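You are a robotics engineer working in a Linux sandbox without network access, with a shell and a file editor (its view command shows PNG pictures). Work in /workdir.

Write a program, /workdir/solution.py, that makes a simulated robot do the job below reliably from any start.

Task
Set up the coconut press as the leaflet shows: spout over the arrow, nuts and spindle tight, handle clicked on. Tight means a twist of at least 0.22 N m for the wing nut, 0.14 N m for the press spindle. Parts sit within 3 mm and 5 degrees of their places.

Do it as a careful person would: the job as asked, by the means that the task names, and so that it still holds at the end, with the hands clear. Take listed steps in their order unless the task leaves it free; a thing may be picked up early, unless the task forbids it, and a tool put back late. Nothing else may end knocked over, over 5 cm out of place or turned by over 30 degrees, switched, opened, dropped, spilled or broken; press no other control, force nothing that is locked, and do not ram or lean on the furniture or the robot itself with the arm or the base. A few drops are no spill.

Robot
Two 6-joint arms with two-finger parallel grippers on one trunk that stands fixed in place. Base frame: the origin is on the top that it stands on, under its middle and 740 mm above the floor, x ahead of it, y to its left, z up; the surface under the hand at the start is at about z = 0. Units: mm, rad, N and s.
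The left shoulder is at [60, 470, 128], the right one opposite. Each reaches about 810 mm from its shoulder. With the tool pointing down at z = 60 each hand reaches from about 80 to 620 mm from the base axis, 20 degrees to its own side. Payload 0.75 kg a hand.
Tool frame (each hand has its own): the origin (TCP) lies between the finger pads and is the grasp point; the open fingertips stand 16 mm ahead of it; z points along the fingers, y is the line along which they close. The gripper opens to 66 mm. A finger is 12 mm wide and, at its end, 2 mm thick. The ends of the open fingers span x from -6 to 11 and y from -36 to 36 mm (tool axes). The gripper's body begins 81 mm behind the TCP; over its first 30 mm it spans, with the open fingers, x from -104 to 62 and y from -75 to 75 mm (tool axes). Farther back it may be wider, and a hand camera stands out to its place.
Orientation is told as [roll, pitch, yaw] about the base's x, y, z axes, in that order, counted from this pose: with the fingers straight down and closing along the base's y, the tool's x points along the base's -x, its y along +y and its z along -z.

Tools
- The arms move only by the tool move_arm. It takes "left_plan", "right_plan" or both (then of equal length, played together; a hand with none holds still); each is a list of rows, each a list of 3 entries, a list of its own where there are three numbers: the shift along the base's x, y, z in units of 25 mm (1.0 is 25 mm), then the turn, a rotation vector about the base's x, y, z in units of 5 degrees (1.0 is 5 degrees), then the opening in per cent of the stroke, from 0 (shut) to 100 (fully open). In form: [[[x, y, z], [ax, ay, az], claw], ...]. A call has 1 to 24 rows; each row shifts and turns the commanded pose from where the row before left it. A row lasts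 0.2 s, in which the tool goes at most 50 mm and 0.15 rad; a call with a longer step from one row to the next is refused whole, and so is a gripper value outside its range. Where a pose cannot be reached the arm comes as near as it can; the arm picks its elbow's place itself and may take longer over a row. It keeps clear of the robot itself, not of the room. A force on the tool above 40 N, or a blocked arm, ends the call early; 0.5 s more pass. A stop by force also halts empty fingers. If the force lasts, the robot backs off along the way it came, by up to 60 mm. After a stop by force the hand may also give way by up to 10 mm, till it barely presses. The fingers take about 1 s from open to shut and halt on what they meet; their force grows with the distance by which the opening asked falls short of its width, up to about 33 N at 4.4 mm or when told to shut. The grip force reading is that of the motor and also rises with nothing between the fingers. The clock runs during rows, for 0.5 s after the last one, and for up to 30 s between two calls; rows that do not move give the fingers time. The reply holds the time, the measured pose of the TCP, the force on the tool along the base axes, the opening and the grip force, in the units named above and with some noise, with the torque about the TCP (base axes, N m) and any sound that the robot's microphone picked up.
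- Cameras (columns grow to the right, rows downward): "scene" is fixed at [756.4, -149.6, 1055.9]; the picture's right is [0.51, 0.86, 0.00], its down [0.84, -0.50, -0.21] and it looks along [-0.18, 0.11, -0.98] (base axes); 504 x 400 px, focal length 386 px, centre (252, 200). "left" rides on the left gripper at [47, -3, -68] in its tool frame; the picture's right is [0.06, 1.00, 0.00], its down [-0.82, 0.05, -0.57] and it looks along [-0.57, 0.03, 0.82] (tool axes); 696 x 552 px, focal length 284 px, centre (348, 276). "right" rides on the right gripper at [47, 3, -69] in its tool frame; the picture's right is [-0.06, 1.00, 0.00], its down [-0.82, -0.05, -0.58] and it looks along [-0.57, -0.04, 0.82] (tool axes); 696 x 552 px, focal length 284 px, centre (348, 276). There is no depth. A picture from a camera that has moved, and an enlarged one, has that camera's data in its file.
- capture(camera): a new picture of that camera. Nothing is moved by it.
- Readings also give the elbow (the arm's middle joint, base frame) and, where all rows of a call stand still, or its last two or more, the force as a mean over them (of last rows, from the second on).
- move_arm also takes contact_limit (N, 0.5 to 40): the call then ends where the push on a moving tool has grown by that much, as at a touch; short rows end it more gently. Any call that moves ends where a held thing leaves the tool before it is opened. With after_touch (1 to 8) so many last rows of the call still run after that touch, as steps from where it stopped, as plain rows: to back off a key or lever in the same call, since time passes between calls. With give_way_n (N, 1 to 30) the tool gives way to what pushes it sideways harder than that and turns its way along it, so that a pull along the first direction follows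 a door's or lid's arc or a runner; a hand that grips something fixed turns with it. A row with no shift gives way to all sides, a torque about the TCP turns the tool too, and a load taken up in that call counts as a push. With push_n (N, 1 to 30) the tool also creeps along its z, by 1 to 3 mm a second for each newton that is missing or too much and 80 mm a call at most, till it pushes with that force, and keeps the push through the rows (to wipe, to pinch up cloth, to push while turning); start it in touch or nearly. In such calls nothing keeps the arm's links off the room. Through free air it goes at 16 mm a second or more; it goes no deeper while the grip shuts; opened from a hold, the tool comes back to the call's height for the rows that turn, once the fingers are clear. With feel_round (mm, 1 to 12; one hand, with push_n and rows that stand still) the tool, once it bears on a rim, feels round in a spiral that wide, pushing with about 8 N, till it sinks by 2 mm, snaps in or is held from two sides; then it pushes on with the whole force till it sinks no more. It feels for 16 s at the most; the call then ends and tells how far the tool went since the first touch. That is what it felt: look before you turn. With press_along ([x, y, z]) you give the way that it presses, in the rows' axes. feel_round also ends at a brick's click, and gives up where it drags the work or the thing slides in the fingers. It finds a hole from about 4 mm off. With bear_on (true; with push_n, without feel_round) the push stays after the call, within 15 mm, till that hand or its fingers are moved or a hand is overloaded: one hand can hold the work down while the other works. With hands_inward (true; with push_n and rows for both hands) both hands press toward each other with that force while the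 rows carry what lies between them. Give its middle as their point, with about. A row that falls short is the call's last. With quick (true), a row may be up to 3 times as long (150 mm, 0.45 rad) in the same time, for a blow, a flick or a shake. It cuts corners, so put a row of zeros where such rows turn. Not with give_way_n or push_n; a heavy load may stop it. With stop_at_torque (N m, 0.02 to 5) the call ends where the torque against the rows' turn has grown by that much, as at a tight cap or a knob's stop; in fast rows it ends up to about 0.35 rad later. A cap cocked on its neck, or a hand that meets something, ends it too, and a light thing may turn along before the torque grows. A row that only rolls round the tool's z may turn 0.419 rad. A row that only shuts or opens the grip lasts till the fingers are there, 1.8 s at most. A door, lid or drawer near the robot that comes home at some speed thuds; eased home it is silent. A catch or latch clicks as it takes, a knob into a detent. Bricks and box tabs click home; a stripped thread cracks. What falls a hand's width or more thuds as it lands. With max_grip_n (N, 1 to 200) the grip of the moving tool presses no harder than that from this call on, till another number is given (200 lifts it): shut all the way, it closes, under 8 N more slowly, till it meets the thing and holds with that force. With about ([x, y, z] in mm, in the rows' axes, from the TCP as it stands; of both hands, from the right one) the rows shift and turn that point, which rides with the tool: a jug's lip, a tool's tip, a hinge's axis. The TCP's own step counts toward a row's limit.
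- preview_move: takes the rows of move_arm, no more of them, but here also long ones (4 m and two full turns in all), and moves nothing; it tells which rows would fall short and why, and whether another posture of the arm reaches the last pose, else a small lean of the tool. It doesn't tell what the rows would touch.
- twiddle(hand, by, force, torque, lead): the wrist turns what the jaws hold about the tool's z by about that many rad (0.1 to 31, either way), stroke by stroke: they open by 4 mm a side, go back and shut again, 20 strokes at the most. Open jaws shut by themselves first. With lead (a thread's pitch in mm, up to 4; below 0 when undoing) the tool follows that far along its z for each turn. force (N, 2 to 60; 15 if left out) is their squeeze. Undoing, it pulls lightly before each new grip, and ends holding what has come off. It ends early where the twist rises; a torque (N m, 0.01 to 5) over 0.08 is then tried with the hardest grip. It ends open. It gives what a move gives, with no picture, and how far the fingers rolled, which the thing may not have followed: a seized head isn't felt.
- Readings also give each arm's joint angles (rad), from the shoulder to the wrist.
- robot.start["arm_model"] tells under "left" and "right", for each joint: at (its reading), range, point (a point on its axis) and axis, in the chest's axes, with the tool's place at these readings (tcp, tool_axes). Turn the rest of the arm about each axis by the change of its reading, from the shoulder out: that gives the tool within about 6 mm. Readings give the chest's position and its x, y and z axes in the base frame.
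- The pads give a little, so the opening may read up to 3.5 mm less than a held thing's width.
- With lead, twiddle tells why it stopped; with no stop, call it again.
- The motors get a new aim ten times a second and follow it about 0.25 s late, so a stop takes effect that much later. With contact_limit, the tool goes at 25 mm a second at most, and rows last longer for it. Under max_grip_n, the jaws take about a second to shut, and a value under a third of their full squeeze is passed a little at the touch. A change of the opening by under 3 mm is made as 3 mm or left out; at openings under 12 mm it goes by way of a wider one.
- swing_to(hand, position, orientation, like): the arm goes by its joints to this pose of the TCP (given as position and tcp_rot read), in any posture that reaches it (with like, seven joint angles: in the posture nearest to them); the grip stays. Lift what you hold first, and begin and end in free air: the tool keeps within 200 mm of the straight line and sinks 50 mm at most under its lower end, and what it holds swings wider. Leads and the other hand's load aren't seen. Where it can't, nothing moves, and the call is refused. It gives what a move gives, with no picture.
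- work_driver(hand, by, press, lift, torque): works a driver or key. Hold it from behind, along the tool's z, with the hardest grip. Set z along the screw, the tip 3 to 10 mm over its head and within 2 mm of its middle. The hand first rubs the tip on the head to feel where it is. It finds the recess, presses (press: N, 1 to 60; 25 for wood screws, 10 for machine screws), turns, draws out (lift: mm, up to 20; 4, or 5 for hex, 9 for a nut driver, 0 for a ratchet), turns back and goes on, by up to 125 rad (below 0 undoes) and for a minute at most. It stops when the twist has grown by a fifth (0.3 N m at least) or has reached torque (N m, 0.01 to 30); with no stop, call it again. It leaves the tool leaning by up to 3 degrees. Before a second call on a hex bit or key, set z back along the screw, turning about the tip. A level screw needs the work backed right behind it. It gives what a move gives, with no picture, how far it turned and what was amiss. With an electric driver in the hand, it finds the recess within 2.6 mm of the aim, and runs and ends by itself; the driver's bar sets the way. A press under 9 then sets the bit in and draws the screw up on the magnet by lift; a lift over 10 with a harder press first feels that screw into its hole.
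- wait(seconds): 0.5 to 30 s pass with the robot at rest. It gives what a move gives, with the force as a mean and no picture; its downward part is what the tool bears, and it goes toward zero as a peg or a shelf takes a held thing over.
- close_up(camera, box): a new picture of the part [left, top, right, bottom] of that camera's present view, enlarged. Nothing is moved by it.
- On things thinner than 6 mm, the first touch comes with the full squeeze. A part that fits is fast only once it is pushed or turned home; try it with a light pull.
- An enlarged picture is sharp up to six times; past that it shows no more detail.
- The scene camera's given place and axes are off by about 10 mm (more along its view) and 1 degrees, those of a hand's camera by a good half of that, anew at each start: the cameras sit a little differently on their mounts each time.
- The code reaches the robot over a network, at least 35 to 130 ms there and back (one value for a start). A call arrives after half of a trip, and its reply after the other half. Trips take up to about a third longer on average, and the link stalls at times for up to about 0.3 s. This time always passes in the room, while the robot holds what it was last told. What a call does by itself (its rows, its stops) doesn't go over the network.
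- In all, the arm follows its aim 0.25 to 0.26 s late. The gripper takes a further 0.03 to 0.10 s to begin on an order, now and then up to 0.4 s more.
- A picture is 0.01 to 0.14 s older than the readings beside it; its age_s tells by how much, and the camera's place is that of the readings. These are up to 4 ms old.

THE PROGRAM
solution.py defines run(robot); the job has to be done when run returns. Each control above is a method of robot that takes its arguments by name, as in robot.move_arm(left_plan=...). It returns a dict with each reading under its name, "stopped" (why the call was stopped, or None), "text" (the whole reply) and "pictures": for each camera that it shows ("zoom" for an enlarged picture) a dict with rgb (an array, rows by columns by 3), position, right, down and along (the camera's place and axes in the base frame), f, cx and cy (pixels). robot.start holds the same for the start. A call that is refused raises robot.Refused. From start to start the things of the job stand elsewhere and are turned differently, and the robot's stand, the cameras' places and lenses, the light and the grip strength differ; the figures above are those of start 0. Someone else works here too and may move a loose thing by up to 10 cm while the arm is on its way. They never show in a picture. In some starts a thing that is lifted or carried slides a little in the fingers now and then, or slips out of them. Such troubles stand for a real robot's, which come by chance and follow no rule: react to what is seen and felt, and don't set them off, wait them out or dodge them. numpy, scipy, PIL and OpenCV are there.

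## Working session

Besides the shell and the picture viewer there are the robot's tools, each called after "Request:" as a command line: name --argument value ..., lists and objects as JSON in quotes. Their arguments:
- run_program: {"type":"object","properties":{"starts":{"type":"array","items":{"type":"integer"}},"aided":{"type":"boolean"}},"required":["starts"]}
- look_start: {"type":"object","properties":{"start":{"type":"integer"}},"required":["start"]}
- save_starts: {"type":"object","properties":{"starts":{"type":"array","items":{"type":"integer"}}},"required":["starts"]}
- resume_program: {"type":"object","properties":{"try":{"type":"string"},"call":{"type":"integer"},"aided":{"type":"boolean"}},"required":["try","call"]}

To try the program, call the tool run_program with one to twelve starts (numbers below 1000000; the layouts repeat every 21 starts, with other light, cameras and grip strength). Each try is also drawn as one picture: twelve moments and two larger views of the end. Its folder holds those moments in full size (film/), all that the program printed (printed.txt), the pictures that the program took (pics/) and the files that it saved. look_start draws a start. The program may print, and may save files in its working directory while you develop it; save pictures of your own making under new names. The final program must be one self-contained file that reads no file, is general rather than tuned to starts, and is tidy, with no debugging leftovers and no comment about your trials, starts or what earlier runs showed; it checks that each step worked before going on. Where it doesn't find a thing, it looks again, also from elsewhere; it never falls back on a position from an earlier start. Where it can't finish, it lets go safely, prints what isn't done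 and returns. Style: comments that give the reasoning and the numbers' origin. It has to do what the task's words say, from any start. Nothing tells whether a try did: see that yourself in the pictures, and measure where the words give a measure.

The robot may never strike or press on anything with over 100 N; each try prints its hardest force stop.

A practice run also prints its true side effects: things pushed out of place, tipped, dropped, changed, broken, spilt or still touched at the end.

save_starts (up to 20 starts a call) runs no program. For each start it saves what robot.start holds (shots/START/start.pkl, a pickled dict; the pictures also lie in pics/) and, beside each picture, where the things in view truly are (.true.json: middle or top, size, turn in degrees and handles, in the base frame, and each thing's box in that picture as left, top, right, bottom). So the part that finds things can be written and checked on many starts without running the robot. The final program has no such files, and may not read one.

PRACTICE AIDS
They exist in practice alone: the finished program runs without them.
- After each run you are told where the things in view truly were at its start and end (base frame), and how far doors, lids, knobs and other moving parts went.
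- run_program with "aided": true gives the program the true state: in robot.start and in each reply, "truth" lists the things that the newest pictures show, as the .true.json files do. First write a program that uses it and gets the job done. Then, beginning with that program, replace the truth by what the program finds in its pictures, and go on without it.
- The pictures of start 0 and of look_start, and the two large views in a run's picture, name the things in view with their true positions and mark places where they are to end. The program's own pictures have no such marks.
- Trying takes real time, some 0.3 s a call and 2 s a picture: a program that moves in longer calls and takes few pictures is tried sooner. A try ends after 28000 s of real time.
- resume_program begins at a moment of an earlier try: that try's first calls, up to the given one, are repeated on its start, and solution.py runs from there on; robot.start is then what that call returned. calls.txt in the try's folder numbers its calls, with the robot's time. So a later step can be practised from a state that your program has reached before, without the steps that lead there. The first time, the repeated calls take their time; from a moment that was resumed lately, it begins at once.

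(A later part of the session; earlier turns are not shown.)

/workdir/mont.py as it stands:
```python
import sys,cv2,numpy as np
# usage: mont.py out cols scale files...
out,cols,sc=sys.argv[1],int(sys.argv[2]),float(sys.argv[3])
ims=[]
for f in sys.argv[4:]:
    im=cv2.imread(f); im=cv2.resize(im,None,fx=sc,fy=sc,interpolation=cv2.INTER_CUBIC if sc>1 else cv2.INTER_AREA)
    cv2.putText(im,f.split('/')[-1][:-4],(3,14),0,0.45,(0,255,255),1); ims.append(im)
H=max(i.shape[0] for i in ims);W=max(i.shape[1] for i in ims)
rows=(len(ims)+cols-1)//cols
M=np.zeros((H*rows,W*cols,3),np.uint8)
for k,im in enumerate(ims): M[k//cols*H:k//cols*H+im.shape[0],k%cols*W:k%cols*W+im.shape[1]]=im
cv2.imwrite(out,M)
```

```bash
cd /workdir; cat src/e_arm.py src/f_bench.py
```

```text
# ---------------------------------------------------------------- the arms

OPEN = 65.9
# How far each joint's aim has to lead before friction lets it move; from sweeps in small steps.
FRICTION = np.array([6.5, 14., 5., 3., 3., 7.]) * 1e-3
# The joints' stiffness in N mm per rad; from how far the tool gives under a known push.
STIFFNESS = np.array([45., 265., 227., 10., 37., 10.]) * 1e3
# What the joint offsets don't explain of the tool's true pose; it changes along the way.
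STRAY = spread(.2, .2, .7, .7)


def reading(reply, side):
    axes = Rotation.from_euler('xyz', reply[side + '_tcp_rot']).as_matrix() @ np.diag([-1., 1., -1.])
    return frame(axes, reply[side + '_position'])


class Camera(Body):
    def __init__(self, known, name, parent, place, covariance, picture):
        super().__init__(known, parent, place, covariance)
        self.name, self.nominal, self.wide = name, place, picture


class Arm:
    """Moves the true tool, as the filter knows it, against friction and sag."""

    def __init__(self, robot, side, known):
        self.robot, self.side, start = robot, side, robot.start
        self.stand = Body(known, None, np.eye(4), spread(.25, .25, 5., 4.))
        self.links = Linkage(known, self.stand, start['arm_model'][side], np.array(start['chest position']))
        self.tool = Body(known, self.links, np.eye(4), STRAY)
        picture = Picture(start['pictures'][side])
        self.camera = Camera(known, side, self.tool, inv(reading(start, side)) @ picture.read,
                             spread(.4, .4, 4., 6.), picture)
        self.held, self.claw, self.sounds = None, 100., ''
        self.take_reply(start)
        self.sag = np.array([0., -.018, -.011, 0., -.002, 0.])  # a first guess, which every free move mends
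        self.aim = self.links.q + self.sag

    def take_pose(self, T):
        step = numbers(inv(self.links.tool(self.links.q)) @ T)
        self.links.q = self.links.angles(T)
        way = norm(step[3:]) + 200 * norm(step[:3])
        if way > .5:
            keep = np.exp(-way / 250)
            self.tool.place = motion(keep * numbers(self.tool.place))
            # The second term is the step of the joints' encoders.
            self.tool.loosen((1 - keep ** 2) * STRAY + spread(.04, .04, .25, .25), keep)

    def take_reply(self, reply):
        self.take_pose(reading(reply, self.side))
        self.gap, self.force = reply[self.side + '_finger_gap'], np.array(reply[self.side + '_ft_force'])
        self.twist = -np.array(reply[self.side + '_torque']) @ self.links.tool(self.links.q)[:3, 2]
        self.stopped = reply.get('stopped')
        self.sounds += str(reply.get('heard', ''))

    def pose(self):
        return self.tool.pose()

    def angles(self, T):
        """The readings at which the true tool stands at T."""
        return self.links.angles(inv(self.stand.pose()) @ T @ inv(self.tool.place)) - self.links.offsets

    def pose_at(self, q):
        return self.stand.pose() @ self.links.tool(q + self.links.offsets) @ self.tool.place

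    def carrying(self, T):
        """The tool's pose that brings the held thing to T."""
        return T @ inv(self.held.place)

    def slack(self, q):
        """The least that any joint has left, in rad, to its limit, a straight elbow or a straight wrist."""
        low, high = self.links.limits.T
        return min((q - low).min(), (high - q).min(), q[2] - .2, q[4] - .25)

    def raised(self, T, z):
        """The pose T lifted to at least the height z, and drawn toward the shoulder till it is in reach."""
        T = shift(z=max(z - T[2, 3], 0)) @ T
        wrist = apply(T, (0, 0, -self.links.lengths[2])) - apply(self.stand.pose(), self.links.shoulder)
        over = norm(wrist[:2]) - np.sqrt(max((self.links.lengths[:2].sum() - 10) ** 2 - wrist[2] ** 2, 0))
        return shift(*-unit(wrist[:2]) * max(over, 0)) @ T

    def rows(self, aims):
        rows = []
        for aim in aims:
            A, B = self.links.tool(self.aim), self.links.tool(aim)
            turn = A[:3, :3] @ numbers(inv(A) @ B)[:3]
            rows.append([((B - A)[:3, 3] / 25).tolist(), (turn / (5 * DEG)).tolist(), self.claw])
            self.aim = aim
        return rows

    def dense(self, aims, pace):
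        """The aims with more between them, so that no row is longer than pace mm or 0.14 rad."""
        dense = []
        for a, b in zip([self.aim, *aims], aims):
            n = 1
            while True:
                path = np.linspace(a, b, n + 1)
                tools = [self.links.tool(q) for q in path]
                steps = np.array([numbers(inv(A) @ B) for A, B in zip(tools, tools[1:])])
                over = max(norm(steps[:, 3:], axis=1).max() / pace, norm(steps[:, :3], axis=1).max() / .14)
                if over <= 1:
                    break
                n = max(n + 1, int(n * over))
            dense += list(path[1:])
        return dense

    def play(self, aims, pace=30., **options):
        return self.send(self.dense(aims, pace), **options)

    def send(self, aims, **options):
        """Sends a row for each aim. True if all of them ran."""
        for k in range(0, len(aims), 24):
            reply = self.robot.move_arm(**{self.side + '_plan': self.rows(aims[k:k + 24])}, **options)
            self.take_reply(reply)
            if self.stopped or 'out of reach' in reply['text'] or 'push_n' in options:
                self.anchor()
            if self.stopped:
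                return False
        return True

    def lead(self, path):
        """The aims that make the joints follow a path of readings."""
        path = np.array(path)
        rate = np.diff(path, axis=0, prepend=[self.links.q]) * len(path)
        return path + self.sag + FRICTION * np.clip(rate / .002, -1, 1)

    def give(self, force):
        """How far the aims have to lie beyond the readings for the tool to press with this force."""
        return self.links.twists().T @ np.r_[np.cross(self.pose()[:3, 3], force), force] / STIFFNESS

    def follow(self, path, pace=30., free=True):
        """Goes through a path of readings. In free air the miss at the end mends the sag."""
        aims = self.lead(path)
        if not self.play(aims, pace):
            raise Trouble(f'the {self.side} arm was {self.stopped}')
        if free:
            driven = np.abs(aims[-1] - path[-1] - self.sag) > .9 * FRICTION
            self.sag += driven * np.clip(.7 * (path[-1] - self.links.q), -.02, .02)

    def straight(self, goal, start=None):
        start = self.pose() if start is None else start
        step = numbers(inv(start) @ goal)
        n = 1 + int(max(norm(step[3:]) / 15, norm(step[:3]) / .1))
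        return [self.angles(between(start, goal, k / n)) for k in range(1, n + 1)]

    def line(self, goal, pace=15., free=True):
        self.follow(self.straight(goal), pace, free)

    def settle(self, goal, body=None, within=(1., 1.5, 1., 2.), tries=8):
        """Brings the tool, or a body that it holds, to the goal. within: tilt, yaw (deg), level, height (mm).

        A joint that moves lands about 0.002 rad off, so each step moves only those joints that
        gain more than that; for the last millimetre these are mostly the wrist's.
        """
        body, scale = body or self.tool, np.sqrt(np.diag(spread(*within)))
        for attempt in range(tries + 1):
            at = body.pose()
            miss = np.r_[at[:3, :3] @ numbers(inv(at) @ goal)[:3], (goal - at)[:3, 3]] / scale
            worst = max(norm(miss[:2]), abs(miss[2]), norm(miss[3:5]), abs(miss[5]))
            if worst <= 1 or attempt == tries:
                return worst <= 1
            J = adjoint(shift(*-at[:3, 3])) @ self.links.twists() / scale[:, None]
            steps = []
            for choice in range(1, 64):
                moving = (choice >> np.arange(6)) % 2
                step = np.linalg.lstsq(J * moving, miss, rcond=None)[0] * moving
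                steps.append((norm(J @ step - miss) ** 2 + norm(J * moving * .002) ** 2, step))
            step = min(steps, key=lambda s: s[0])[1]
            self.follow([self.links.q + step / max(np.abs(step).max() / .15, 1)])

    def anchor(self):
        """Aims at where the arm stands. Rows only add to the aim, and a stop leaves it unknown."""
        self.aim = self.links.q + self.sag
        T = self.links.tool(self.aim)
        orientation = Rotation.from_matrix(T[:3, :3] @ np.diag([-1., 1., -1.])).as_euler('xyz')
        try:
            reply = self.robot.swing_to(hand=self.side, position=T[:3, 3].tolist(), orientation=orientation.tolist())
            self.take_reply(reply | {'stopped': self.stopped})
        except self.robot.Refused:
            self.aim = self.links.q.copy()  # what the robot says it aims at after a stop

    def press(self, force, rows, **options):
        """Has the robot press straight down for so many rows."""
        self.send([self.aim] * rows, push_n=force, press_along=[0, 0, -1], **options)

    def drag(self, T, way):
        """Comes down to touch at T and moves on by way. With the aim 5 mm too low, it presses with about 3 N."""
        self.line(shift(z=8) @ T, 8.)
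        self.settle(shift(z=4) @ T, within=(2., 3., 2., 1.5))
        self.line(shift(z=-5) @ T, 3., free=False)
        goal, lead = self.pose()[:3, 3] + way, np.zeros(3)
        for _ in range(16):
            miss = (goal - self.pose()[:3, 3]) * (1, 1, 0)
            if miss @ way < 0:
                break
            lead += .6 * miss + .7 * unit(way)
            self.line(shift(*lead - 5 * UP) @ T, 3., free=False)
        self.relax()

    def rolled(self, angle, step=.4):
        """The aims that turn the last joint alone, by step for each row."""
        return list(self.aim + np.outer(np.linspace(0, angle, 2 + int(abs(angle) / step))[1:], np.eye(6)[5]))

    def roll(self, angle, step=.4, **options):
        return self.send(self.rolled(angle, step), **options)

    def relax(self):
        """Takes the load off the tool, so that it doesn't spring when the fingers open."""
        self.play([self.links.q + self.sag])

    def grip(self, gap, then=(), **options):
        """Opens or shuts the fingers, and then goes through these aims."""
        self.claw = float(np.clip(100 * gap / OPEN, 0, 100))
        self.send([self.aim, *then], **options)

    def solids(self, q=None, gap=None):
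        """The fingers, the hand and the two links with their poses."""
        q = self.links.q if q is None else q
        frames = [self.stand.pose() @ F for F in self.links.frames(q + self.links.offsets)]
        fingers, T = finger_shape(round(self.gap if gap is None else gap, 1)), frames[-1] @ self.tool.place
        return [(fingers, T), (HAND, T), (LINK, frames[1]), (LINK, frames[2])]


def pointing(yaw, lean=0.):
    """A tool pose at the origin: fingers down and turned by yaw, their tips leaning ahead by lean.

    The lean is about the line along which they close, so the pads stay upright; the hand's
    camera is on the low side.
    """
    return spin(2, yaw) @ spin(1, np.pi - lean)


# ---------------------------------------------------------------- looking

class Bench:
    """The arms, the cameras and the things on the table."""

    def __init__(self, robot):
        self.robot, self.known = robot, Filter()
        self.left, self.right = self.arms = [Arm(robot, side, self.known) for side in ('left', 'right')]
        picture = Picture(robot.start['pictures']['scene'])
        self.scene = Camera(self.known, 'scene', None, picture.read, spread(.8, .8, 8., 14.), picture)
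        half, quarter = np.pi, np.pi / 2
        self.things = [Thing(self.known, *kind) for kind in (
            ('base', base_shape(), half), ('leaflet', leaflet_shape(), 2 * half),
            ('board', slab_shape(10), half), ('rack', slab_shape(29), half),
            ('pan', pan_shape(), 2 * half), ('basket', basket_shape(), 0), ('plate', plate_shape(), 0),
            ('bundle', bundle_shape(), 0), ('beam', beam_shape(), half), ('handle', handle_shape(), half),
            ('spindle', spindle_shape(), quarter), ('wing nut', nut_shape(), half), ('wing nut', nut_shape(), half))]
        (self.base, self.leaflet, self.board, self.rack, self.pan, self.basket, self.plate, self.bundle,
         self.beam, self.handle, self.spindle, *self.nuts) = self.things

    def shoot(self, camera, points=None, margin=0.):
        """A new picture; enlarged to just show these points of the room and a margin in mm."""
        if points is None:
            data = self.robot.capture(camera=camera.name)['pictures'][camera.name]
        else:
            wide, C = camera.wide, apply(inv(camera.pose()), points)
            uv, pad = wide.project(C), margin * wide.f / np.maximum(C[:, 2:], 30)
            lo, hi = np.clip([(uv - pad).min(0), (uv + pad).max(0)], 0, wide.size)
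            half = wide.size / 2 * np.clip(((hi - lo) / wide.size).max(), 1 / 6, 1)
            middle = np.clip((lo + hi) / 2, half, wide.size - half)
            box = np.round(np.r_[middle - half, middle + half]).astype(int).tolist()
            data = self.robot.close_up(camera=camera.name, box=box)['pictures']['zoom']
        picture = Picture(data)
        for arm in self.arms:
            if camera is arm.camera:  # the joints may have crept since the last move
                arm.take_pose(picture.read @ inv(camera.nominal))
        return picture

    def matcher(self, camera, picture, thing):
        """A matcher that leaves out what the arms and the other things hide."""
        view = inv(camera.pose())
        screens = [(other.shape, view @ other.pose(), 0.) for other in self.things if other.found and other is not thing]
        for arm in self.arms:
            if camera is arm.camera:
                screens.append((finger_shape(round(arm.gap, 1)), view @ arm.pose(), -.7))
            else:
                screens += [(shape, view @ T, -4.) for shape, T in arm.solids()]
        return Matcher(picture, thing.shape, screens)

    def accept(self, camera, body, seen, information):
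        # However many pixels agree, a shape is no truer than about 0.2 mm and 0.2 degrees; the bundle is lumpy.
        floor = spread(1., 1., .6, .6) if body is self.bundle else spread(.2, .2, .2, .2)
        self.known.update(body, camera, seen, np.linalg.solve(np.eye(6) + information @ floor, information))

    def observe(self, camera, picture, thing, least=.35, moved=None):
        """Looks for the thing where it is expected, and learns from it. True if it is there.

        moved: the covariance of a mishap that may have befallen it, tried where the fit is poor.
        """
        matcher, expected = self.matcher(camera, picture, thing), inv(camera.pose()) @ thing.pose()
        # A search that is too narrow ends on the wrong edges, so it covers more than the doubt.
        doubt = 3 * self.known.doubt(thing, camera)
        found = matcher.find(expected, doubt)
        if moved is not None and found[0] < .65:
            wider = matcher.find(expected, doubt + moved)
            if wider[0] > max(found[0] + .06, least):
                found = wider
                thing.loosen(moved)
        if found[0] >= least:
            self.accept(camera, thing, *found[1:])
        return found[0] >= least

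    def observe_turn(self, camera, picture, thing):
        """Tries every turn about its axis, since most edges of a pan, a nut or the spindle fit at any."""
        if thing in (self.pan, self.spindle, *self.nuts):
            matcher, seen = self.matcher(camera, picture, thing), inv(camera.pose()) @ thing.pose()
            turns = np.arange(0, thing.period, (2 if thing is self.pan else 5) * DEG)
            matches = [matcher.match(seen @ spin(2, turn)) for turn in turns]
            if max(matches) > matches[0] + .015:
                thing.move(spin(2, turns[np.argmax(matches)]))
                thing.loosen(spread(0, 3., 0, 0))
                self.observe(camera, picture, thing)

    def observe_fingers(self, arm, picture):
        """The fingers in their own camera's picture tell where that camera sits on the hand."""
        matcher = Matcher(picture, finger_edges(arm.gap))
        share, seen, information = matcher.find(inv(arm.camera.place), self.known.doubt(arm.tool, arm.camera))
        if share > .6:
            self.accept(arm.camera, arm.tool, seen, information)
        return share > .6

    def resting(self, thing, x, y, yaw):
        """The pose of a thing that stands at this place, and the doubt that goes with it."""
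        z, doubt = 0., spread(.05, 10., 30., .1)
        if thing in (self.base, self.leaflet, self.board, self.rack):
            return shift(x, y, z) @ spin(2, yaw), doubt
        radius = np.abs(thing.shape.skin[:, 0]).max()
        for slab in (self.board, self.rack):
            u, v, _ = apply(inv(slab.pose()), (x, y, 0))
            outside, top = max(abs(u) - 130, abs(v) - 150), slab.shape.skin[:, 2].max()
            if slab.found and outside < -6:
                z = top
            elif slab.found and outside < radius and slab is self.board:  # it may stand aslant on the edge
                z, doubt = .7 * top, spread(8., 10., 30., 2.5)
        if thing is self.spindle and z > 20:
            z -= 24  # it stands in a hole of the rack
        return shift(x, y, z) @ spin(2, yaw), doubt

    def candidates(self, camera, picture, thing, area, yaws):
        """The likeliest poses of the thing within the area (x0, x1, y0, y1): (share, pose, information)."""
        matcher, view = self.matcher(camera, picture, thing), inv(camera.pose())
        distance = norm(apply(view, (np.mean(area[:2]), np.mean(area[2:]), 0)))
        stride, pixel = min(70., distance / 8), distance / picture.f
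        size = norm(thing.shape.skin[:, :2], axis=1).max()
        cell = int(np.clip(size / 25 / pixel, 2, 6))
        bare, slid = Matcher(picture, thing.shape), []
        for x in np.arange(area[0] + stride / 2, area[1] + stride / 2, stride):
            for y in np.arange(area[2] + stride / 2, area[3] + stride / 2, stride):
                for yaw in yaws:
                    T = view @ self.resting(thing, x, y, yaw)[0]
                    slid.append(bare.slide(T, spread(0, 0, 30., 0), .7 * stride / pixel, cell))
        found, tried = [], []
        for _, T in sorted(slid, key=lambda s: -s[0]):
            W = camera.pose() @ T
            if any(norm(W[:2, 3] - V[:2, 3]) < 8 and abs(wrap(yaw_of(W) - yaw_of(V))) < .3 for V in tried):
                continue
            if self.occupied(thing, W):
                continue
            tried.append(W)
            W, doubt = self.resting(thing, *W[:2, 3], yaw_of(W))
            found.append(matcher.find(view @ W, spread(.7, 0, 0, 5.) + np.minimum(doubt, spread(8., 4., 4., 3.))))
            if len(tried) == 5:
                break
        return sorted(found, key=lambda f: -f[0])

    def occupied(self, thing, T):
        """Whether another part is known to be where this one would be."""
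        if thing in (self.leaflet, self.board, self.rack):
            return False
        others = [t for t in self.things if t.found and t not in (thing, self.leaflet, self.board, self.rack)]
        return any(t.shape.distance(apply(inv(t.pose()) @ T, thing.shape.skin)).min() < -1.2
                   or norm(t.pose()[:3, 3] - T[:3, 3]) < 15 for t in others)

    def search(self, thing, views, yaw=(0., np.pi), least=.4):
        """Finds a thing that is turned by yaw[0] +- yaw[1] in one of the views (camera, picture, area)."""
        size = norm(thing.shape.skin[:, :2], axis=1).max()
        span = min(2 * yaw[1], thing.period)
        n = 1 + int(span * np.clip(size / 10, 3, 12))
        yaws = yaw[0] + span * ((np.arange(n) + .5) / n - .5)
        thing.found = False
        found = [(*f, camera, picture) for camera, picture, area in views
                 for f in self.candidates(camera, picture, thing, area, yaws) if f[0] >= least]
        if found:
            _, seen, information, camera, picture = max(found, key=lambda f: f[0])
            W = camera.pose() @ seen
            thing.put(None, *self.resting(thing, *W[:2, 3], yaw_of(W)))
            self.accept(camera, thing, seen, information)
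            self.observe_turn(camera, picture, thing)
            thing.found = True
        return thing.found
```

```bash
cd /workdir; cat dev/hook.py; cat dev/ck.py; cat dev/ed.py; ls runs/040_start10 | head -30; wc runs/040_start10/printed.txt
```

```text
# ======== development hooks
import pickle, os, time, base64, zlib, traceback
np.set_printoptions(precision=1,suppress=True,linewidth=200)
NAMES=dict(base='coconut press base',leaflet='coconut press leaflet',board='press parts board',rack='press parts rack',pan='drip pan',basket='pierced basket',plate='pressing plate',bundle='grated coconut bundle',beam='cross beam',handle='red press handle',spindle='press spindle'); NAMES['wing nut']='wing nut'
OFF=dict(pan=(0,-14.5,13),leaflet=(0,96.5,133),base=(0,0,80),board=(0,0,5),rack=(0,0,14.5),basket=(0,0,35),plate=(0,0,18),bundle=(0,0,27.5),beam=(0,0,12),handle=(0,0,8),spindle=(0,0,44)); OFF['wing nut']=(0,0,11)
class Proxy:
    def __init__(s,r,n=0): s.r=r; s.n=n; s.start=r.start; s.Refused=r.Refused; s.truth=r.start.get('truth'); s.trace=open('trace.txt','w')
    def __getattr__(s,name):
        def call(**kw):
            o=getattr(s.r,name)(**kw); s.n+=1
            if 'left_position' in o: s.last=o
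            if o.get('truth'): s.truth=o['truth']
            if o.get('stopped'): print(f'   [{s.n}] STOPPED',o['stopped'][:170])
            if 'out of reach' in o.get('text',''): print(f'   [{s.n}] OUT OF REACH')
            t=o.get('text','')
            for line in t.split('\n'):
                if 'sound' in line.lower() or 'heard' in line.lower() or 'microphone' in line.lower(): print(f'   [{s.n}]',line[:160])
            if name=='move_arm':
                for h in('left','right'):
                    if h+'_plan' in kw: s.trace.write(f"{s.n} {h} rows {len(kw[h+'_plan'])} p {np.array(o[h+'_position'])} f {np.array(o[h+'_ft_force'])} tq {o[h+'_torque']} gap {o[h+'_finger_gap']} {o[h+'_finger_force']}\n")
                s.trace.flush()
            return o
        return call
def terr(job,thing):
    l=[t for t in job.robot.truth or [] if t['name']==NAMES[thing.name]]
    if not l: return ''
    c=apply(thing.pose(),OFF[thing.name]); t=min(l,key=lambda t:norm(c-t['centre']))
    return f" err {c-t['centre']} yaw {wrap(yaw_of(thing.pose())-t['yaw']*DEG,thing.period)/DEG if thing.period else 0:.1f} tilt {tilt_of(thing.pose())/DEG:.1f}/{t['tilt']}"
def dump(job,name):
    M=job.known.members; ix=lambda m:None if m is None else [k for k,x in enumerate(M) if x is m][0]
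    D=dict(n=job.robot.n,start=job.start0,cov=job.known.covariance,members=[dict(parent=ix(m.parent),**{k:v for k,v in vars(m).items() if k not in('known','parent','shape','wide','slot')}) for m in M],
           arms=[dict(held=ix(a.held),**{k:v for k,v in vars(a).items() if k in('claw','sag','aim','gap','force','twist','sounds')}) for a in job.arms],extra={k:v for k,v in vars(job).items() if isinstance(v,(int,float,str,np.ndarray))})
    pickle.dump(D,open(f'ck_{name}.pkl','wb')); print(f"== {name} done at call {job.robot.n}, sim {job.robot.last['time']:.0f}s real {time.time()-T0:.0f}s",flush=True)
def load(robot,D):
    class R: start=D['start']
    job=Job(R); job.start0=D['start']; job.robot=Proxy(robot,globals().get('AT') or D['n']); M=job.known.members; job.known.covariance=D['cov']
    for m,d in zip(M,D['members']):
        vars(m).update(d); m.parent=None if d['parent'] is None else M[d['parent']]
    for a,d in zip(job.arms,D['arms']):
        vars(a).update(d); a.held=None if d['held'] is None else M[d['held']]; a.robot=job.robot
    vars(job).update(D['extra']); return job
_shoot=Bench.shoot
def shoot(self,camera,*a,**k):
    p=_shoot(self,camera,*a,**k); p.n=self.robot.n; p.im=p.rgb[:,:,::-1].copy()
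    if KEEP:
        M=self.known.members
        pickle.dump(dict(rgb=cv2.imencode('.png',p.rgb)[1],f=p.f,centre=p.centre,read=p.read,cam=camera.name,campose=camera.pose(),things=[(t.name,t.found,t.pose(),self.known.doubt(t,camera)) for t in self.things],arms=[(x.pose(),x.gap,x.links.q) for x in self.arms],truth=self.robot.truth),open(f'p{p.n:04d}.pkl','wb'))
    return p
Bench.shoot=shoot
def _dots(im,uv,col):
    for u in uv: cv2.circle(im,(int(round(u[0]*16)),int(round(u[1]*16))),14,col,-1,cv2.LINE_AA,4)
_find=Matcher.find
def find(self,*a,**k):
    global LAST; LAST=_find(self,*a,**k); return LAST
Matcher.find=find
_observe=Bench.observe
def observe(self,camera,picture,thing,*a,**k):
    ex=inv(camera.pose())@thing.pose(); m=self.matcher(camera,picture,thing)
    ok=_observe(self,camera,picture,thing,*a,**k); x=numbers(inv(ex)@LAST[1]); uv=m.visible(LAST[1],7)[1]
    if not(ok and LAST[0]>.55 and norm(x[3:])<1.5 and not VERBOSE): print(f'   [{picture.n}] {camera.name} sees {thing.name} {LAST[0]:.2f} n{len(uv)} {"" if ok else "NO "}moved {x[:3]/DEG} {x[3:]}'+terr(self,thing))
    _dots(picture.im,uv,(0,255,0) if ok else (0,0,255)); cv2.imwrite(f'o{picture.n:04d}.jpg',picture.im); return ok
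Bench.observe=observe
_search=Bench.search
def search(self,thing,*a,**k):
    ok=_search(self,thing,*a,**k)
    if not ok or VERBOSE: print('   search',thing.name,ok,thing.pose()[:3,3],terr(self,thing) if ok else '')
    return ok
Bench.search=search
def wrap_method(cls,name,before=None,after=None):
    f=getattr(cls,name)
    def g(self,*a,**k):
        if before: before(self,*a,**k)
        r=f(self,*a,**k)
        if after: after(self,r,*a,**k)
        return r
    setattr(cls,name,g)
SEAT=None
def fm(seat,t): return 'tilt %.1f yaw %.1f off %.1f h %.1f'%seat.miss(t)+f' xy {(inv(seat.pose())@t.pose())[:2,3]}'
def tmiss(j,t):
    l=[x for x in j.robot.truth or [] if x['name']==NAMES[t.name]]; b=[x for x in j.robot.truth or [] if x['name']==NAMES['base']]
    if not l or not b: return ''
    x=min(l,key=lambda x:norm(t.pose()[:3,3]-x['centre'])); return f" TRUE rel {np.subtract(x['centre'],b[0]['centre'])+(0,0,80)} yaw {x['yaw']-b[0]['yaw']} tilt {x['tilt']}"
def _lower(j,arm,seat):
    global SEAT; SEAT=seat
    if not seat.marks: print('   to free place',seat.pose()[:3,3])
wrap_method(Handler,'lower',_lower)
def _take(j,t,arm,G):
    global SEAT; SEAT=None; print(f'[{j.robot.n}] take {t.name} {arm.side} lean {np.arcsin(-G[2,0])/DEG:.0f}/{np.arcsin(G[2,1])/DEG:.0f} at {t.pose()[:3,3]}')
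wrap_method(Handler,'take',_take,lambda j,r,t,arm,G:print('   gap',arm.gap,j.robot.last[arm.side+'_finger_force']))
wrap_method(Handler,'see_held',None,lambda j,r,arm,eye,*a,**k:SEAT and print(f'   [{j.robot.n}] {eye.side[0]} {fm(SEAT,arm.held)} f {arm.force}'))
wrap_method(Job,'see_seated',None,lambda j,r,arm,t,seat,d:print(f'   [{j.robot.n}] SEATED {t.name} {fm(seat,t)}{tmiss(j,t)}'))
wrap_method(Job,'tighten',lambda j,arm,t,th,drag:print(f'   [{j.robot.n}] tighten drag {drag:.2f}:',end=''),lambda j,r,arm,*a:print(f' -> {r} lean {180-tilt_of(arm.pose())/DEG:.0f}'))
wrap_method(Arm,'roll',None,lambda a,r,angle,*x,**k:print(f' {a.twist:.2f}/{a.gap}',end='') if angle==.05 else (not r or VERBOSE) and print(f'   stroke {r} q5 {a.links.q[5]:.2f} twist {a.twist:.2f} gap {a.gap}'))
wrap_method(Arm,'press',None,lambda a,r,F,*x,**k:print(f'   [{a.robot.n}] pressed {F} {k}'))
wrap_method(Looker,'find',lambda j,t:print(f'[{j.robot.n}] find {t.name}'),lambda j,r,t:print('   found',t.pose()[:3,3],terr(j,t)))
wrap_method(Handler,'recover',lambda j:print(f'[{j.robot.n}] recover'))
wrap_method(Job,'fetch_base',lambda j:print(f'[{j.robot.n}] fetch_base'),lambda j,r:print('   base at',j.base.pose()[:3,3],terr(j,j.base)))
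def standard(job,upto=99):
    if CK:
        for a in job.arms:
            if not a.held: a.anchor()
    if not hasattr(job,'arrow'):
        job.arrow=float(job.prepare()); job.done=0; print('arrow',job.arrow); dump(job,'0prep')
    for k,(thing,seat) in enumerate(job.seats(job.arrow)):
        if k<job.done or k>=upto: continue
        job.persist(job.mount,thing,seat); job.done=k+1; dump(job,f"{k+1}{thing.name.split()[-1]}")
    job.persist(job.park,*job.arms); print('ALL DONE')
script=standard
KEEP=True; VERBOSE=False; CK=None; T0=time.time()
def run(robot):
    if CK: job=load(robot,pickle.loads(zlib.decompress(base64.b64decode(CK))))
    else:
        job=Job(Proxy(robot)); job.start0={k:v for k,v in robot.start.items() if k!='truth'}
        job.start0['pictures']={c:{**p,'rgb':np.zeros_like(p['rgb'])} for c,p in robot.start['pictures'].items()}
    try: script(job)
    except Exception:
        traceback.print_exc(file=__import__('sys').stdout); dump(job,'fail')
import sys,pickle; sys.path.insert(0,'/workdir')
import os; os.chdir('/workdir/tmp')
from solution import *
import solution
class Dummy:
    Refused=Exception
def job_at(path):
    D=pickle.load(open('/workdir/'+path,'rb')); d=Dummy(); d.start=D['start']; return solution.load(d,D)
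def sub(f,a,b,n=1):
    f='/workdir/'+f; s=open(f).read(); assert s.count(a)==n,(f,a,s.count(a)); open(f,'w').write(s.replace(a,b))
def cut(f,a,b,new):
    "replaces from a up to (not including) b"
    f='/workdir/'+f; s=open(f).read(); assert s.count(a)==1,(f,a,s.count(a)); i=s.index(a); j=s.index(b,i) if b else len(s); open(f,'w').write(s[:i]+new+s[j:])
calls.txt
ck_0prep.pkl
ck_1pan.pkl
ck_fail.pkl
film
film.png
o0007.jpg
o0011.jpg
o0016.jpg
o0020.jpg
o0027.jpg
o0032.jpg
o0036.jpg
o0048.jpg
o0050.jpg
o0072.jpg
o0073.jpg
o0080.jpg
o0085.jpg
o0087.jpg
o0099.jpg
o0104.jpg
o0107.jpg
o0110.jpg
o0114.jpg
o0119.jpg
o0123.jpg
o0128.jpg
o0132.jpg
o0138.jpg
  96 1178 5978 runs/040_start10/printed.txt
```

```bash
cd /workdir; sed -n 20,60p runs/040_start10/printed.txt; echo ------; cat runs/040_start12/printed.txt | cut -c1-220 | head -90
```

```text
   [128] right sees pan 0.69 n177 moved [1.  0.2 2.6] [ 1.2  2.5 -1.4] err [ 0.4 -5.1  0.1] yaw 0.0 tilt 1.6/2
   gap 1.1 33.1
   [132] right sees pan 0.78 n204 moved [0.8 0.5 0.4] [-0.8  0.3 -7.1] err [-0.4 -4.4  0.9] yaw -0.7 tilt 0.9/0
   [132] r tilt 0.9 yaw 0.1 off 4.3 h 145.8 xy [-1.7 -3.7] f [4.5 8.6 0.9]
   [138] r tilt 1.3 yaw -0.1 off 0.3 h 10.1 xy [-0.2 -0.5] f [ 0.4 -2.  -1. ]
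   [142] r tilt 0.7 yaw 0.2 off 1.2 h 0.9 xy [ 0.1 -1.3] f [-3.7 -3.9  1.3]
   [145] r tilt 0.4 yaw 0.2 off 0.4 h 0.6 xy [0.4 0.2] f [ 0.6  1.3 -1.6]
   [148] SEATED pan tilt 0.2 yaw 0.4 off 0.3 h 0.0 xy [0.2 0.3] TRUE rel [14.  1. 31.] yaw 1.0 tilt 0
   [152] SEATED pan tilt 0.3 yaw 0.5 off 0.4 h -0.0 xy [0.3 0.3] TRUE rel [14.  1. 31.] yaw 1.0 tilt 0
== 1pan done at call 152, sim 290s real 376s
[152] take basket right lean 20/-5 at [ 368.6 -364.3    7.3]
   [168] right sees basket 0.81 n175 moved [-6.9  4.   1.6] [-3.  -9.   5.4] err [ 0.4 -4.8  0.1] yaw 0.0 tilt 5.0/5
   gap 2.3 32.7
Mishap: the basket cannot be brought to its place in this grip.
[168] recover
   [172] r tilt 5.1 yaw 0.0 off 408.4 h 40.3 xy [-407.4   50.2] f [ 0.  -1.1 -3.2]
   to free place [ 300. -360.    0.]
   [176] r tilt 0.9 yaw 0.0 off 3.4 h 20.4 xy [1.1 3.7] f [-1.1  0.6 -0.7]
   [179] r tilt 0.3 yaw 0.0 off 0.5 h 6.5 xy [ 0.1 -0.4] f [-0.7 -0.1 -0.6]
   [182] r tilt 0.1 yaw 0.0 off 0.6 h 0.2 xy [ 0.1 -0.6] f [-3.5 -1.5 11.3]
[186] take basket right lean 20/-5 at [ 301.4 -360.7    1.1]
   [189] right sees basket 0.82 n267 moved [ 0.3 -0.1  0. ] [-0.  -1.5 -1. ] err [ 0.8 -5.3  0.3] yaw 0.0 tilt 0.0/0
   [205] right sees basket 0.72 n181 moved [0.8 4.4 1.2] [-4.6 -0.7  2.5] err [ 0.8 -5.8  0.4] yaw 0.0 tilt 4.6/5
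   gap 3.0 32.6
Mishap: the basket cannot be brought to its place in this grip.
[205] recover
   [209] r tilt 4.5 yaw 0.0 off 399.7 h 25.0 xy [-388.   106.9] f [-0.6  0.2 -3. ]
   to free place [ 300. -320.    0.]
   [212] r tilt 0.2 yaw 0.0 off 1.0 h 25.7 xy [-0.4  0.8] f [ 2.9  1.7 -0.6]
   [215] r tilt 0.4 yaw 0.0 off 0.4 h 6.1 xy [-0.4  0.5] f [ 1.6  1.6 -1.9]
   [218] r tilt 0.0 yaw 0.0 off 1.2 h 0.4 xy [ 1.1 -0.3] f [-1.5 -1.6  7.4]
[223] take basket right lean 20/-5 at [ 301.5 -318.7    0.8]
   [242] right sees basket 0.76 n181 moved [ 3.6  1.5 -0.1] [-1.4  3.2  2.3] err [ 1.1 -5.3 -0.1] yaw 0.0 tilt 4.0/4
   gap 2.9 32.8
Mishap: the basket cannot be brought to its place in this grip.
[242] recover
   [246] r tilt 4.2 yaw 0.0 off 361.1 h 30.7 xy [-349.1  100.4] f [ 0.4  0.5 -3.4]
   to free place [ 300. -280.    0.]
   [248] r tilt 0.6 yaw 0.0 off 2.5 h 21.4 xy [-2.3  1.6] f [-2.1 -3.  -0.7]
   [251] r tilt 0.3 yaw 0.0 off 0.6 h 5.8 xy [0.5 0.4] f [-0.9 -0.4  0. ]
   [254] r tilt 0.2 yaw 0.0 off 1.2 h 0.4 xy [ 0.9 -1. ] f [ 0.8 -0.5  4.9]
------
   [7] scene sees wing nut 0.55 n34 moved [-0.   0.  -2.1] [0. 0. 0.] err [-4.9  2.3 -0. ] yaw 1.3 tilt 0.0/0
   [11] left sees base 0.78 n313 moved [-0.6 -0.2 -0. ] [-2.7 -8.3  1.7] err [-3.3  0.7 -0. ] yaw -0.3 tilt 0.0/0
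   [15] left sees base 0.76 n292 moved [-0.4 -0.3 -0.1] [ 0.6  0.2 -2.5] err [-3.2 -0.1 -0. ] yaw -0.3 tilt 0.0/0
   [27] right sees base 0.74 n295 moved [ 1.6 -0.1 -0.2] [-0.8  1.3  0.3] err [-1.3  0.4 -0. ] yaw -0.0 tilt 0.0/0
   [31] right sees base 0.76 n282 moved [ 0.1  0.  -0.5] [-2.3 -2.1 -0.7] err [-1.  1. -0.] yaw -0.1 tilt 0.0/0
   [36] right sees base 0.77 n316 moved [-0.1 -0.3  0.2] [1.5 0.  0.8] err [-0.7  0.7 -0. ] yaw -0.0 tilt 0.0/0
[39] fetch_base
   [74] left sees base 0.73 n400 moved [ 0.  -0.1 -0.3] [ 4.5 -0.3 -0.4] err [-0.1 -1.9 -0. ] yaw 0.4 tilt 0.0/0
   base at [345.5  27.4  -0. ]  err [-0.5 -1.6 -0. ] yaw 0.4 tilt 0.0/0
arrow 0.0
== 0prep done at call 86, sim 195s real 259s
[86] take pan right lean 10/0 at [ 571.2 -217.4   10. ]
   [103] right sees pan 0.70 n119 moved [-0.9 -0.7  1.2] [ 1.4 -0.9  1.4] err [-0.2 -0.7  1.1] yaw 0.7 tilt 1.5/1
   gap 2.0 31.7
   [104] STOPPED stopped in row 6 (right hand): the held thing left the tool; the commanded pose is now the measured one
Mishap: the right arm was stopped in row 6 (right hand): the held thing left the tool; the commanded pose is now the measured one.
[105] recover
[111] find pan
   found [ 553.8 -238.8   10. ]  err [-0.  -1.4  0. ] yaw 0.1 tilt 0.0/0
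[112] take pan right lean 10/0 at [ 553.8 -238.8   10. ]
   [124] right sees pan 0.71 n122 moved [-1.  -0.7  0.1] [ 0.4 -0.7  1.3] err [-0.3 -0.2  0.8] yaw -0.0 tilt 1.3/1
   gap 2.0 32.4
   [129] r tilt 0.4 yaw -0.1 off 2.8 h 148.5 xy [ 0.6 -2.6] f [3.6 6.7 1. ]
   [135] r tilt 0.7 yaw -0.1 off 0.2 h 9.1 xy [0.1 0. ] f [ 0.5  2.4 -2. ]
   [137] r tilt 0.2 yaw 0.3 off 0.9 h -0.2 xy [-0.2 -0.9] f [-1.9 -1.4  2.1]
   [141] right sees pan 0.77 n288 moved [ 0.2 -0.4 -0.1] [ 0.4 -1.8 -0.4] err [-0.2 -1.8 -0.5] yaw 0.6 tilt 0.2/0
   [141] SEATED pan tilt 0.2 yaw 0.2 off 1.6 h -0.4 xy [ 0.  -1.6] TRUE rel [16. -1. 31.] yaw 0.0 tilt 0
   [145] SEATED pan tilt 0.0 yaw -179.8 off 1.5 h -0.2 xy [-0.1 -1.5] TRUE rel [16. -1. 31.] yaw 0.0 tilt 0
Mishap: the pan does not sit right.
[145] recover
[147] take pan left lean 0/0 at [347.3  27.3  17.8]
   [168] left sees pan 0.81 n251 moved [ 0.1 -0.3  2.3] [ 2.4 -2.3 -0.2] err [-30.2  -0.9  -0.4] yaw -179.9 tilt 1.6/1
   gap 2.0 32.2
   [174] left sees base 0.86 n177 moved [ 0.  -0.3  0.3] [ 1.9  1.  -0.1] err [-0.1 -1.3 -0. ] yaw 0.3 tilt 0.0/0
   [174] l tilt 0.1 yaw -0.2 off 0.6 h 149.0 xy [-0.5 -0.4] f [ 3.6 -7.4  0.3]
   [177] l tilt 0.1 yaw -0.4 off 1.0 h 9.5 xy [ 0.9 -0.2] f [ 1.6 -3.6 -1. ]
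   [184] l tilt 0.2 yaw -0.1 off 1.0 h -0.2 xy [-0.6  0.8] f [-0.7  1.8  1.6]
   [188] left sees pan 0.87 n243 moved [-0.1 -0.1  0.2] [-0.2 -2.2 -0.1] err [ 0.2 -1.  -0.2] yaw 0.5 tilt 0.3/0
   [188] SEATED pan tilt 0.4 yaw -179.8 off 1.2 h -0.3 xy [-0.   1.2] TRUE rel [-16.   1.  31.] yaw -180.0 tilt 0
   [190] SEATED pan tilt 0.5 yaw -179.9 off 1.4 h -0.2 xy [-0.2  1.4] TRUE rel [-16.   1.  31.] yaw -180.0 tilt 0
   [194] SEATED pan tilt 0.3 yaw -179.9 off 1.5 h -0.2 xy [-0.1  1.5] TRUE rel [-16.   1.  31.] yaw -180.0 tilt 0
Mishap: the pan does not sit right.
[194] recover
[196] take pan left lean 0/0 at [344.2  27.7  17.8]
   gap 2.0 32.0
Mishap: the left arm finds no free way.
[212] recover
   [216] l tilt 1.7 yaw -178.1 off 5.2 h 36.1 xy [3.6 4.2] f [-0.2 -0.1 -3.5]
   to free place [500.  40.   0.]
Mishap: the left arm finds no free way.
Traceback (most recent call last):
  File "solution.py", line 2087, in run
    try: script(job)
         ~~~~~~^^^^^
  File "solution.py", line 2078, in standard
    job.persist(job.mount,thing,seat); job.done=k+1; dump(job,f"{k+1}{thing.name.split()[-1]}")
    ~~~~~~~~~~~^^^^^^^^^^^^^^^^^^^^^^
  File "solution.py", line 1947, in persist
    raise last
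  File "solution.py", line 1942, in persist
    self.recover()
    ~~~~~~~~~~~~^^
  File "solution.py", line 2045, in g
    r=f(self,*a,**k)
  File "solution.py", line 1614, in recover
    self.set_down(arm)
    ~~~~~~~~~~~~~^^^^^
  File "solution.py", line 1626, in set_down
    self.lower(arm, place)
    ~~~~~~~~~~^^^^^^^^^^^^
  File "solution.py", line 2045, in g
    r=f(self,*a,**k)
  File "solution.py", line 1569, in lower
    self.travel(arm, arm.carrying(over(seat.rise)))
    ~~~~~~~~~~~^^^^^^^^^^^^^^^^^^^^^^^^^^^^^^^^^^^^
  File "solution.py", line 1324, in travel
    for leg in Room(self, arm).route(goal):
               ~~~~~~~~~~~~~~~~~~~~~^^^^^^
  File "solution.py", line 1171, in route
    raise Trouble(f'the {arm.side} arm finds no free way')
<run_path>.Trouble: the left arm finds no free way
== fail done at call 216, sim 415s real 534s
```

```bash
cd /workdir; cat src/c_vision.py; sed -n 1,146p src/d_filter.py | grep -n "def \|class " 
```

```text
# ---------------------------------------------------------------- pictures

def doubled(normal):
    """Each direction with its angle doubled, so that an edge counts alike from both sides."""
    return np.c_[normal[:, 0] ** 2 - normal[:, 1] ** 2, 2 * normal[:, 0] * normal[:, 1]].astype(np.float32)


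class Picture:
    def __init__(self, data):
        self.rgb = np.asarray(data['rgb'])
        self.f, self.centre = data['f'], np.array([data['cx'], data['cy']]) - .5
        axes = np.stack([data['right'], data['down'], data['along']], 1)
        self.read = frame(Rotation.from_matrix(axes).as_matrix(), data['position'])
        self.size = np.array(self.rgb.shape[1::-1])
        # On a log scale an edge in the shade counts like one in the light. Colour gets more
        # weight than brightness, since the edge of a shadow has little of it.
        log = np.log(self.rgb.astype(np.float32) + 25)
        grey = log.mean(2, keepdims=True)
        self.log = .7 * grey + 2 * (log - grey)
        self.cache = {}

    def project(self, P):
        return self.centre + self.f * P[..., :2] / np.maximum(P[..., 2:], 1e-3)

    def gradients(self, blur):
        if blur not in self.cache:
            smooth = cv2.GaussianBlur(self.log, (0, 0), blur)
            self.cache[blur] = [cv2.Sobel(smooth, -1, *d, scale=.31 * blur) for d in ((1, 0), (0, 1))]
        return self.cache[blur]

    def directions(self, cell):
        """Per cell of pixels, the edges' direction as a doubled angle; of length 1 for a clear edge."""
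        if ('directions', cell) not in self.cache:
            gx, gy = self.gradients(max(1., .6 * cell))
            z = (gx * gx - gy * gy).sum(2) + 2j * (gx * gy).sum(2)
            z = z / (np.abs(z) + .1 ** 2)
            z = cv2.GaussianBlur(np.dstack([z.real, z.imag]), (0, 0), .5 * cell)
            self.cache['directions', cell] = z[::cell, ::cell].copy()
        return self.cache['directions', cell]

    def nearest_edges(self, uv, normal, reach):
        """For each point the way along its normal to the likeliest edge, and that edge's clearness."""
        s = np.arange(-int(reach) - 2, int(reach) + 3, dtype=np.float32)
        at = (uv[:, None] + s[None, :, None] * normal[:, None]).astype(np.float32)
        gx, gy = (cv2.remap(g, at[..., 0], at[..., 1], cv2.INTER_CUBIC)
                  for g in self.gradients(1. if reach < 6 else 1.5))
        nx, ny = normal[:, 0, None, None], normal[:, 1, None, None]
        # An edge counts only where it runs within 30 degrees of the expected one.
        g = np.sqrt(np.maximum(((gx * nx + gy * ny) ** 2 - 3 * (gy * nx - gx * ny) ** 2).sum(2), 0))
        mid = g[:, 1:-1]
        clear = (mid >= g[:, :-2]) * (mid > g[:, 2:]) * mid ** 2 / (mid ** 2 + .08 ** 2)
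        k = (clear * mid ** .25 * np.exp(-.5 * (s[1:-1] / (.6 * reach)) ** 2)).argmax(1)
        rows = np.arange(len(uv))
        a, b, c = g[rows, k], g[rows, k + 1], g[rows, k + 2]
        return s[k + 1] + np.clip(.5 * (a - c) / np.minimum(a - 2 * b + c, -1e-9), -.5, .5), clear[rows, k]

    def best_shift(self, uv, normal, reach, cell):
        """The shift of up to reach pixels that lays an outline best on the edges, and the match."""
        r = int(reach / cell) + 1
        field = np.pad(self.directions(cell), ((r + 1, r + 1), (r + 1, r + 1), (0, 0)))
        total = np.zeros((2 * r + 1, 2 * r + 1), np.float32)
        for (u, v), want in zip(np.round(uv / cell).astype(int) + 1, doubled(normal)):
            total += field[v:v + 2 * r + 1, u:u + 2 * r + 1] @ want
        v, u = np.unravel_index(total.argmax(), total.shape)
        return np.array([u - r, v - r]) * cell, total[v, u] / (len(uv) + 10)


class Matcher:
    """Fits one shape to one picture. Poses are those of the shape in the camera's frame."""

    def __init__(self, picture, shape, screens=()):
        self.picture, self.shape, self.screens = picture, shape, screens

    def visible(self, T, pixels):
        """The edge points in view, about pixels apart: own frame, place and normal in the picture."""
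        pic, eye = self.picture, inv(T)[:3, 3]
        P, tangent = self.shape.outline(eye, max(pixels * norm(eye) / pic.f, .3))
        C = apply(T, P)
        uv = pic.project(C)
        normal = unit((pic.project(C + .05 * tangent @ T[:3, :3].T) - uv)[:, ::-1] * (1, -1))
        seen = (C[:, 2] > 10) & (uv > 3).all(1) & (uv < pic.size - 4).all(1) & ~self.shape.hides(P, eye)
        for shape, place, skin in self.screens:
            seen[seen] = ~shape.hides(apply(inv(place), C[seen]), inv(place)[:3, 3], skin)
        return P[seen], uv[seen], normal[seen]

    def rates(self, T, P, way):
        """How many pixels each point moves along its way, per small motion of the shape."""
        C = apply(T, P)
        g = np.c_[way, -(way * C[:, :2]).sum(1) / C[:, 2]] * self.picture.f / C[:, 2:] @ T[:3, :3]
        return np.c_[np.cross(P, g), g]

    def match(self, T):
        """How well the picture's edges run along the outline at T; 1 at best."""
        _, uv, normal = self.visible(T, 3)
        at = np.vstack([uv / 2, (0, 0)]).astype(np.float32)  # remap refuses an empty list
        found = cv2.remap(self.picture.directions(2), at[None], None, cv2.INTER_LINEAR)[0, :-1]
        return (found * doubled(normal)).sum() / (len(uv) + 10)

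    def slide(self, T, doubt, reach, cell):
        """T moved by the best shift in the picture, in the way that its covariance makes likeliest."""
        P, uv, normal = self.visible(T, 2.5 * cell)
        if len(P) < 8:
            return 0., T
        step, match = self.picture.best_shift(uv, normal, reach, cell)
        J = np.array([self.rates(T, P, np.tile(way, (len(P), 1))).mean(0) for way in np.eye(2)])
        return match, T @ motion(doubt @ J.T @ np.linalg.solve(J @ doubt @ J.T + 1e-3 * np.eye(2), step))

    def fit(self, T, expected, doubt, reach):
        """Draws T onto the edges. Gives the share of the outline found, the pose and its information."""
        prior = np.linalg.inv(doubt + 1e-10 * np.eye(6))
        for reach in np.maximum(reach * .7 ** np.arange(7), 3):
            P, uv, normal = self.visible(T, 4)
            if len(P) < 12:
                return 0., T, np.zeros((6, 6))
            # The shapes are true to about 0.2 mm, the edges to about a pixel.
            noise = np.hypot(1., .2 * self.picture.f / np.median(apply(T, P)[:, 2]))
            off, clear = self.picture.nearest_edges(uv, normal, max(reach, 2 * noise))
            J, x = self.rates(T, P, normal), np.zeros(6)
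            for scale in (.6, .6, .3, .3, .3):
                miss = (off - J @ x) / max(scale * reach, noise)
                weight = clear / (1 + miss ** 2) ** 2 / (2 * noise) ** 2
                information = J.T @ (J * weight[:, None])
                x = np.linalg.solve(information + prior, J.T @ (weight * off) + prior @ numbers(inv(T) @ expected))
            T = T @ motion(x)
        return (clear * np.exp(-.5 * ((off - J @ x) / noise) ** 2)).sum() / (len(P) + 10), T, information

    def guesses(self, expected, doubt, P, normal):
        """A few poses whose edges run like the picture's: the best of random draws, bred from coarse to fine."""
        pic, random = self.picture, np.random.default_rng(0)
        J, prior = self.rates(expected, P, normal), np.linalg.inv(doubt + 1e-10 * np.eye(6))
        reach = np.sqrt(np.percentile(((J @ doubt) * J).sum(1), 90))
        best, brood, scatter = np.zeros((1, 6)), 6000, doubt
        for cell in [cell for cell in (12, 8, 8, 5, 5) if cell < reach / 1.5] + [3, 3, 2, 2]:
            steps = random.multivariate_normal(np.zeros(6), scatter, brood * len(best), check_valid='ignore')
            X = np.vstack([best, np.repeat(best, brood, 0) + steps])
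            moved = P @ Rotation.from_rotvec(-X[:, :3]).as_matrix() + X[:, None, 3:]
            at = (pic.project(apply(expected, moved)) / cell).astype(np.float32)
            match = (cv2.remap(pic.directions(cell), at, None, cv2.INTER_LINEAR) * doubled(normal)).sum((1, 2))
            best = X[np.argsort(.01 * ((X @ prior) * X).sum(1) - match / (len(P) + 10))[:100]]
            brood, scatter = 14, np.linalg.inv(2 * prior + J.T @ J / len(P) / (.4 * cell) ** 2)
        unlike = []
        for x in best:
            if all(norm(J @ (x - y)) > 3 * np.sqrt(len(P)) for y in unlike):
                unlike.append(x)
        return [expected @ motion(x) for x in unlike[:4]]

    def find(self, expected, doubt):
        """Like fit, from starting points that cover the doubt about the expected pose."""
        def worth(found):
            """A fit far from the expected pose may lie on the wrong edges, so it has to be that much better."""
            way = numbers(inv(expected) @ found[1])
            return found[0] - .015 * way @ np.linalg.solve(doubt + 1e-10 * np.eye(6), way)

        P, _, normal = self.visible(expected, 6)
        if len(P) < 8:
            return 0., expected, np.zeros((6, 6))
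        some = slice(None, None, 1 + len(P) // 120)
        fits = [self.fit(T, expected, doubt, 7) for T in self.guesses(expected, doubt, P[some], normal[some])]
        return max([self.fit(expected, expected, doubt, 8), *fits], key=worth)


3:class Filter:
6:    def __init__(self):
9:    def add(self, member, covariance):
16:    def rates(self, body, viewer=None):
25:    def doubt(self, body, viewer=None):
29:    def update(self, body, viewer, seen, information):
44:class Body:
47:    def __init__(self, known, parent, place, covariance):
51:    def pose(self):
54:    def twists(self):
57:    def nudge(self, x):
60:    def move(self, M):
67:    def loosen(self, covariance, keep=1.):
73:    def put(self, parent, place, covariance):
77:    def hand_to(self, parent):
85:class Thing(Body):
86:    def __init__(self, known, name, shape, period):
91:    def skin(self):
95:class Linkage:
102:    def __init__(self, known, parent, model, chest):
115:    def frames(self, q):
122:    def tool(self, q):
125:    def angles(self, T):
135:    def pose(self):
138:    def twists(self):
143:    def nudge(self, x):
```

```bash
cd /workdir; cat dev/off.py; sed -n '/^def pan_shape/,/^def /p;/^def base_shape/,/^def /p' src/b_shapes.py; python mont.py tmp/m.png 2 1 runs/040_start12/o0145.jpg runs/040_start12/o0141.jpg runs/040_start12/o0194.jpg runs/040_start12/o0188.jpg
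```

```text
import sys,pickle,glob,json,time; sys.path.insert(0,"/workdir")
from solution import *
np.set_printoptions(precision=1,suppress=True,linewidth=200)
SH=dict(base=base_shape(),leaflet=leaflet_shape(),board=slab_shape(10),rack=slab_shape(29),pan=pan_shape(),basket=basket_shape(),plate=plate_shape(),bundle=bundle_shape(),beam=beam_shape(),handle=handle_shape(),spindle=spindle_shape()); SH['wing nut']=nut_shape()
def load(run,n):
    D=pickle.load(open(f'/workdir/runs/{run}/p{n:04d}.pkl','rb')); R=D['read']
    D['pic']=Picture(dict(rgb=cv2.imdecode(D['rgb'],1),f=D['f'],cx=D['centre'][0]+.5,cy=D['centre'][1]+.5,right=R[:3,0],down=R[:3,1],along=R[:3,2],position=R[:3,3]))
    D['th']={t[0]:t[2] for t in D['things']}; D['tr']={t['name']:np.array(t['centre']) for t in D['truth'] or []}
    return D
def matcher(D,name,shape=None):
    view=inv(D['campose']); sc=[(SH[t[0]],view@t[2],0.) for t in D['things'] if t[1] and t[0]!=name]
    if D['cam']!='scene':
        T,gap,q=D['arms'][D['cam']=='right']; sc.append((finger_shape(round(gap,1)),view@T,-.7))
    return Matcher(D['pic'],shape or SH[name],sc)
def draw(D,m,T,f):
    im=D['pic'].rgb[:,:,::-1].copy()
    for u in m.visible(T,7)[1]: cv2.circle(im,(int(round(u[0]*16)),int(round(u[1]*16))),14,(0,255,0),-1,cv2.LINE_AA,4)
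    cv2.imwrite(f,im)
class R: pass
def base_shape():
    s = Shape()
    s.block((-100, -70, 0), (100, 70, BASE_TOP), 4.8)
    s.cylinder(57, BASE_TOP, 22.8, bore=53)
    s.ring(53, BASE_TOP)
    for x in (-POST_X, POST_X):
        s.cylinder(11, BASE_TOP, 22.5, x=x, foot=False)
        s.cylinder(7.4, 22.5, SHOULDER_Z, x=x, foot=False)
        s.cylinder(3.8, SHOULDER_Z, 158.5, x=x, top=False)
        s.ring(2.8, STUD_TOP, x=x)
    return s


def pan_shape():
def pan_shape():
    """The spout points along -y, as does the arrow on the base."""
    s = Shape()
    s.cylinder(52, 0, 26, bore=49.35)
    s.tube(52, 0, PAN_FLOOR)
    s.rod((0, -52, 12.2), (0, -81, 12.2), 5.4)
    s.box((-3.6, -81, 8.6), (3.6, -52, 15.8))
    for a in np.arange(30, 360, 60) * DEG:
        s.cylinder(2.46, 4, 9, x=39.7 * np.cos(a), y=39.7 * np.sin(a), top=False)
    return s


def basket_shape():
```

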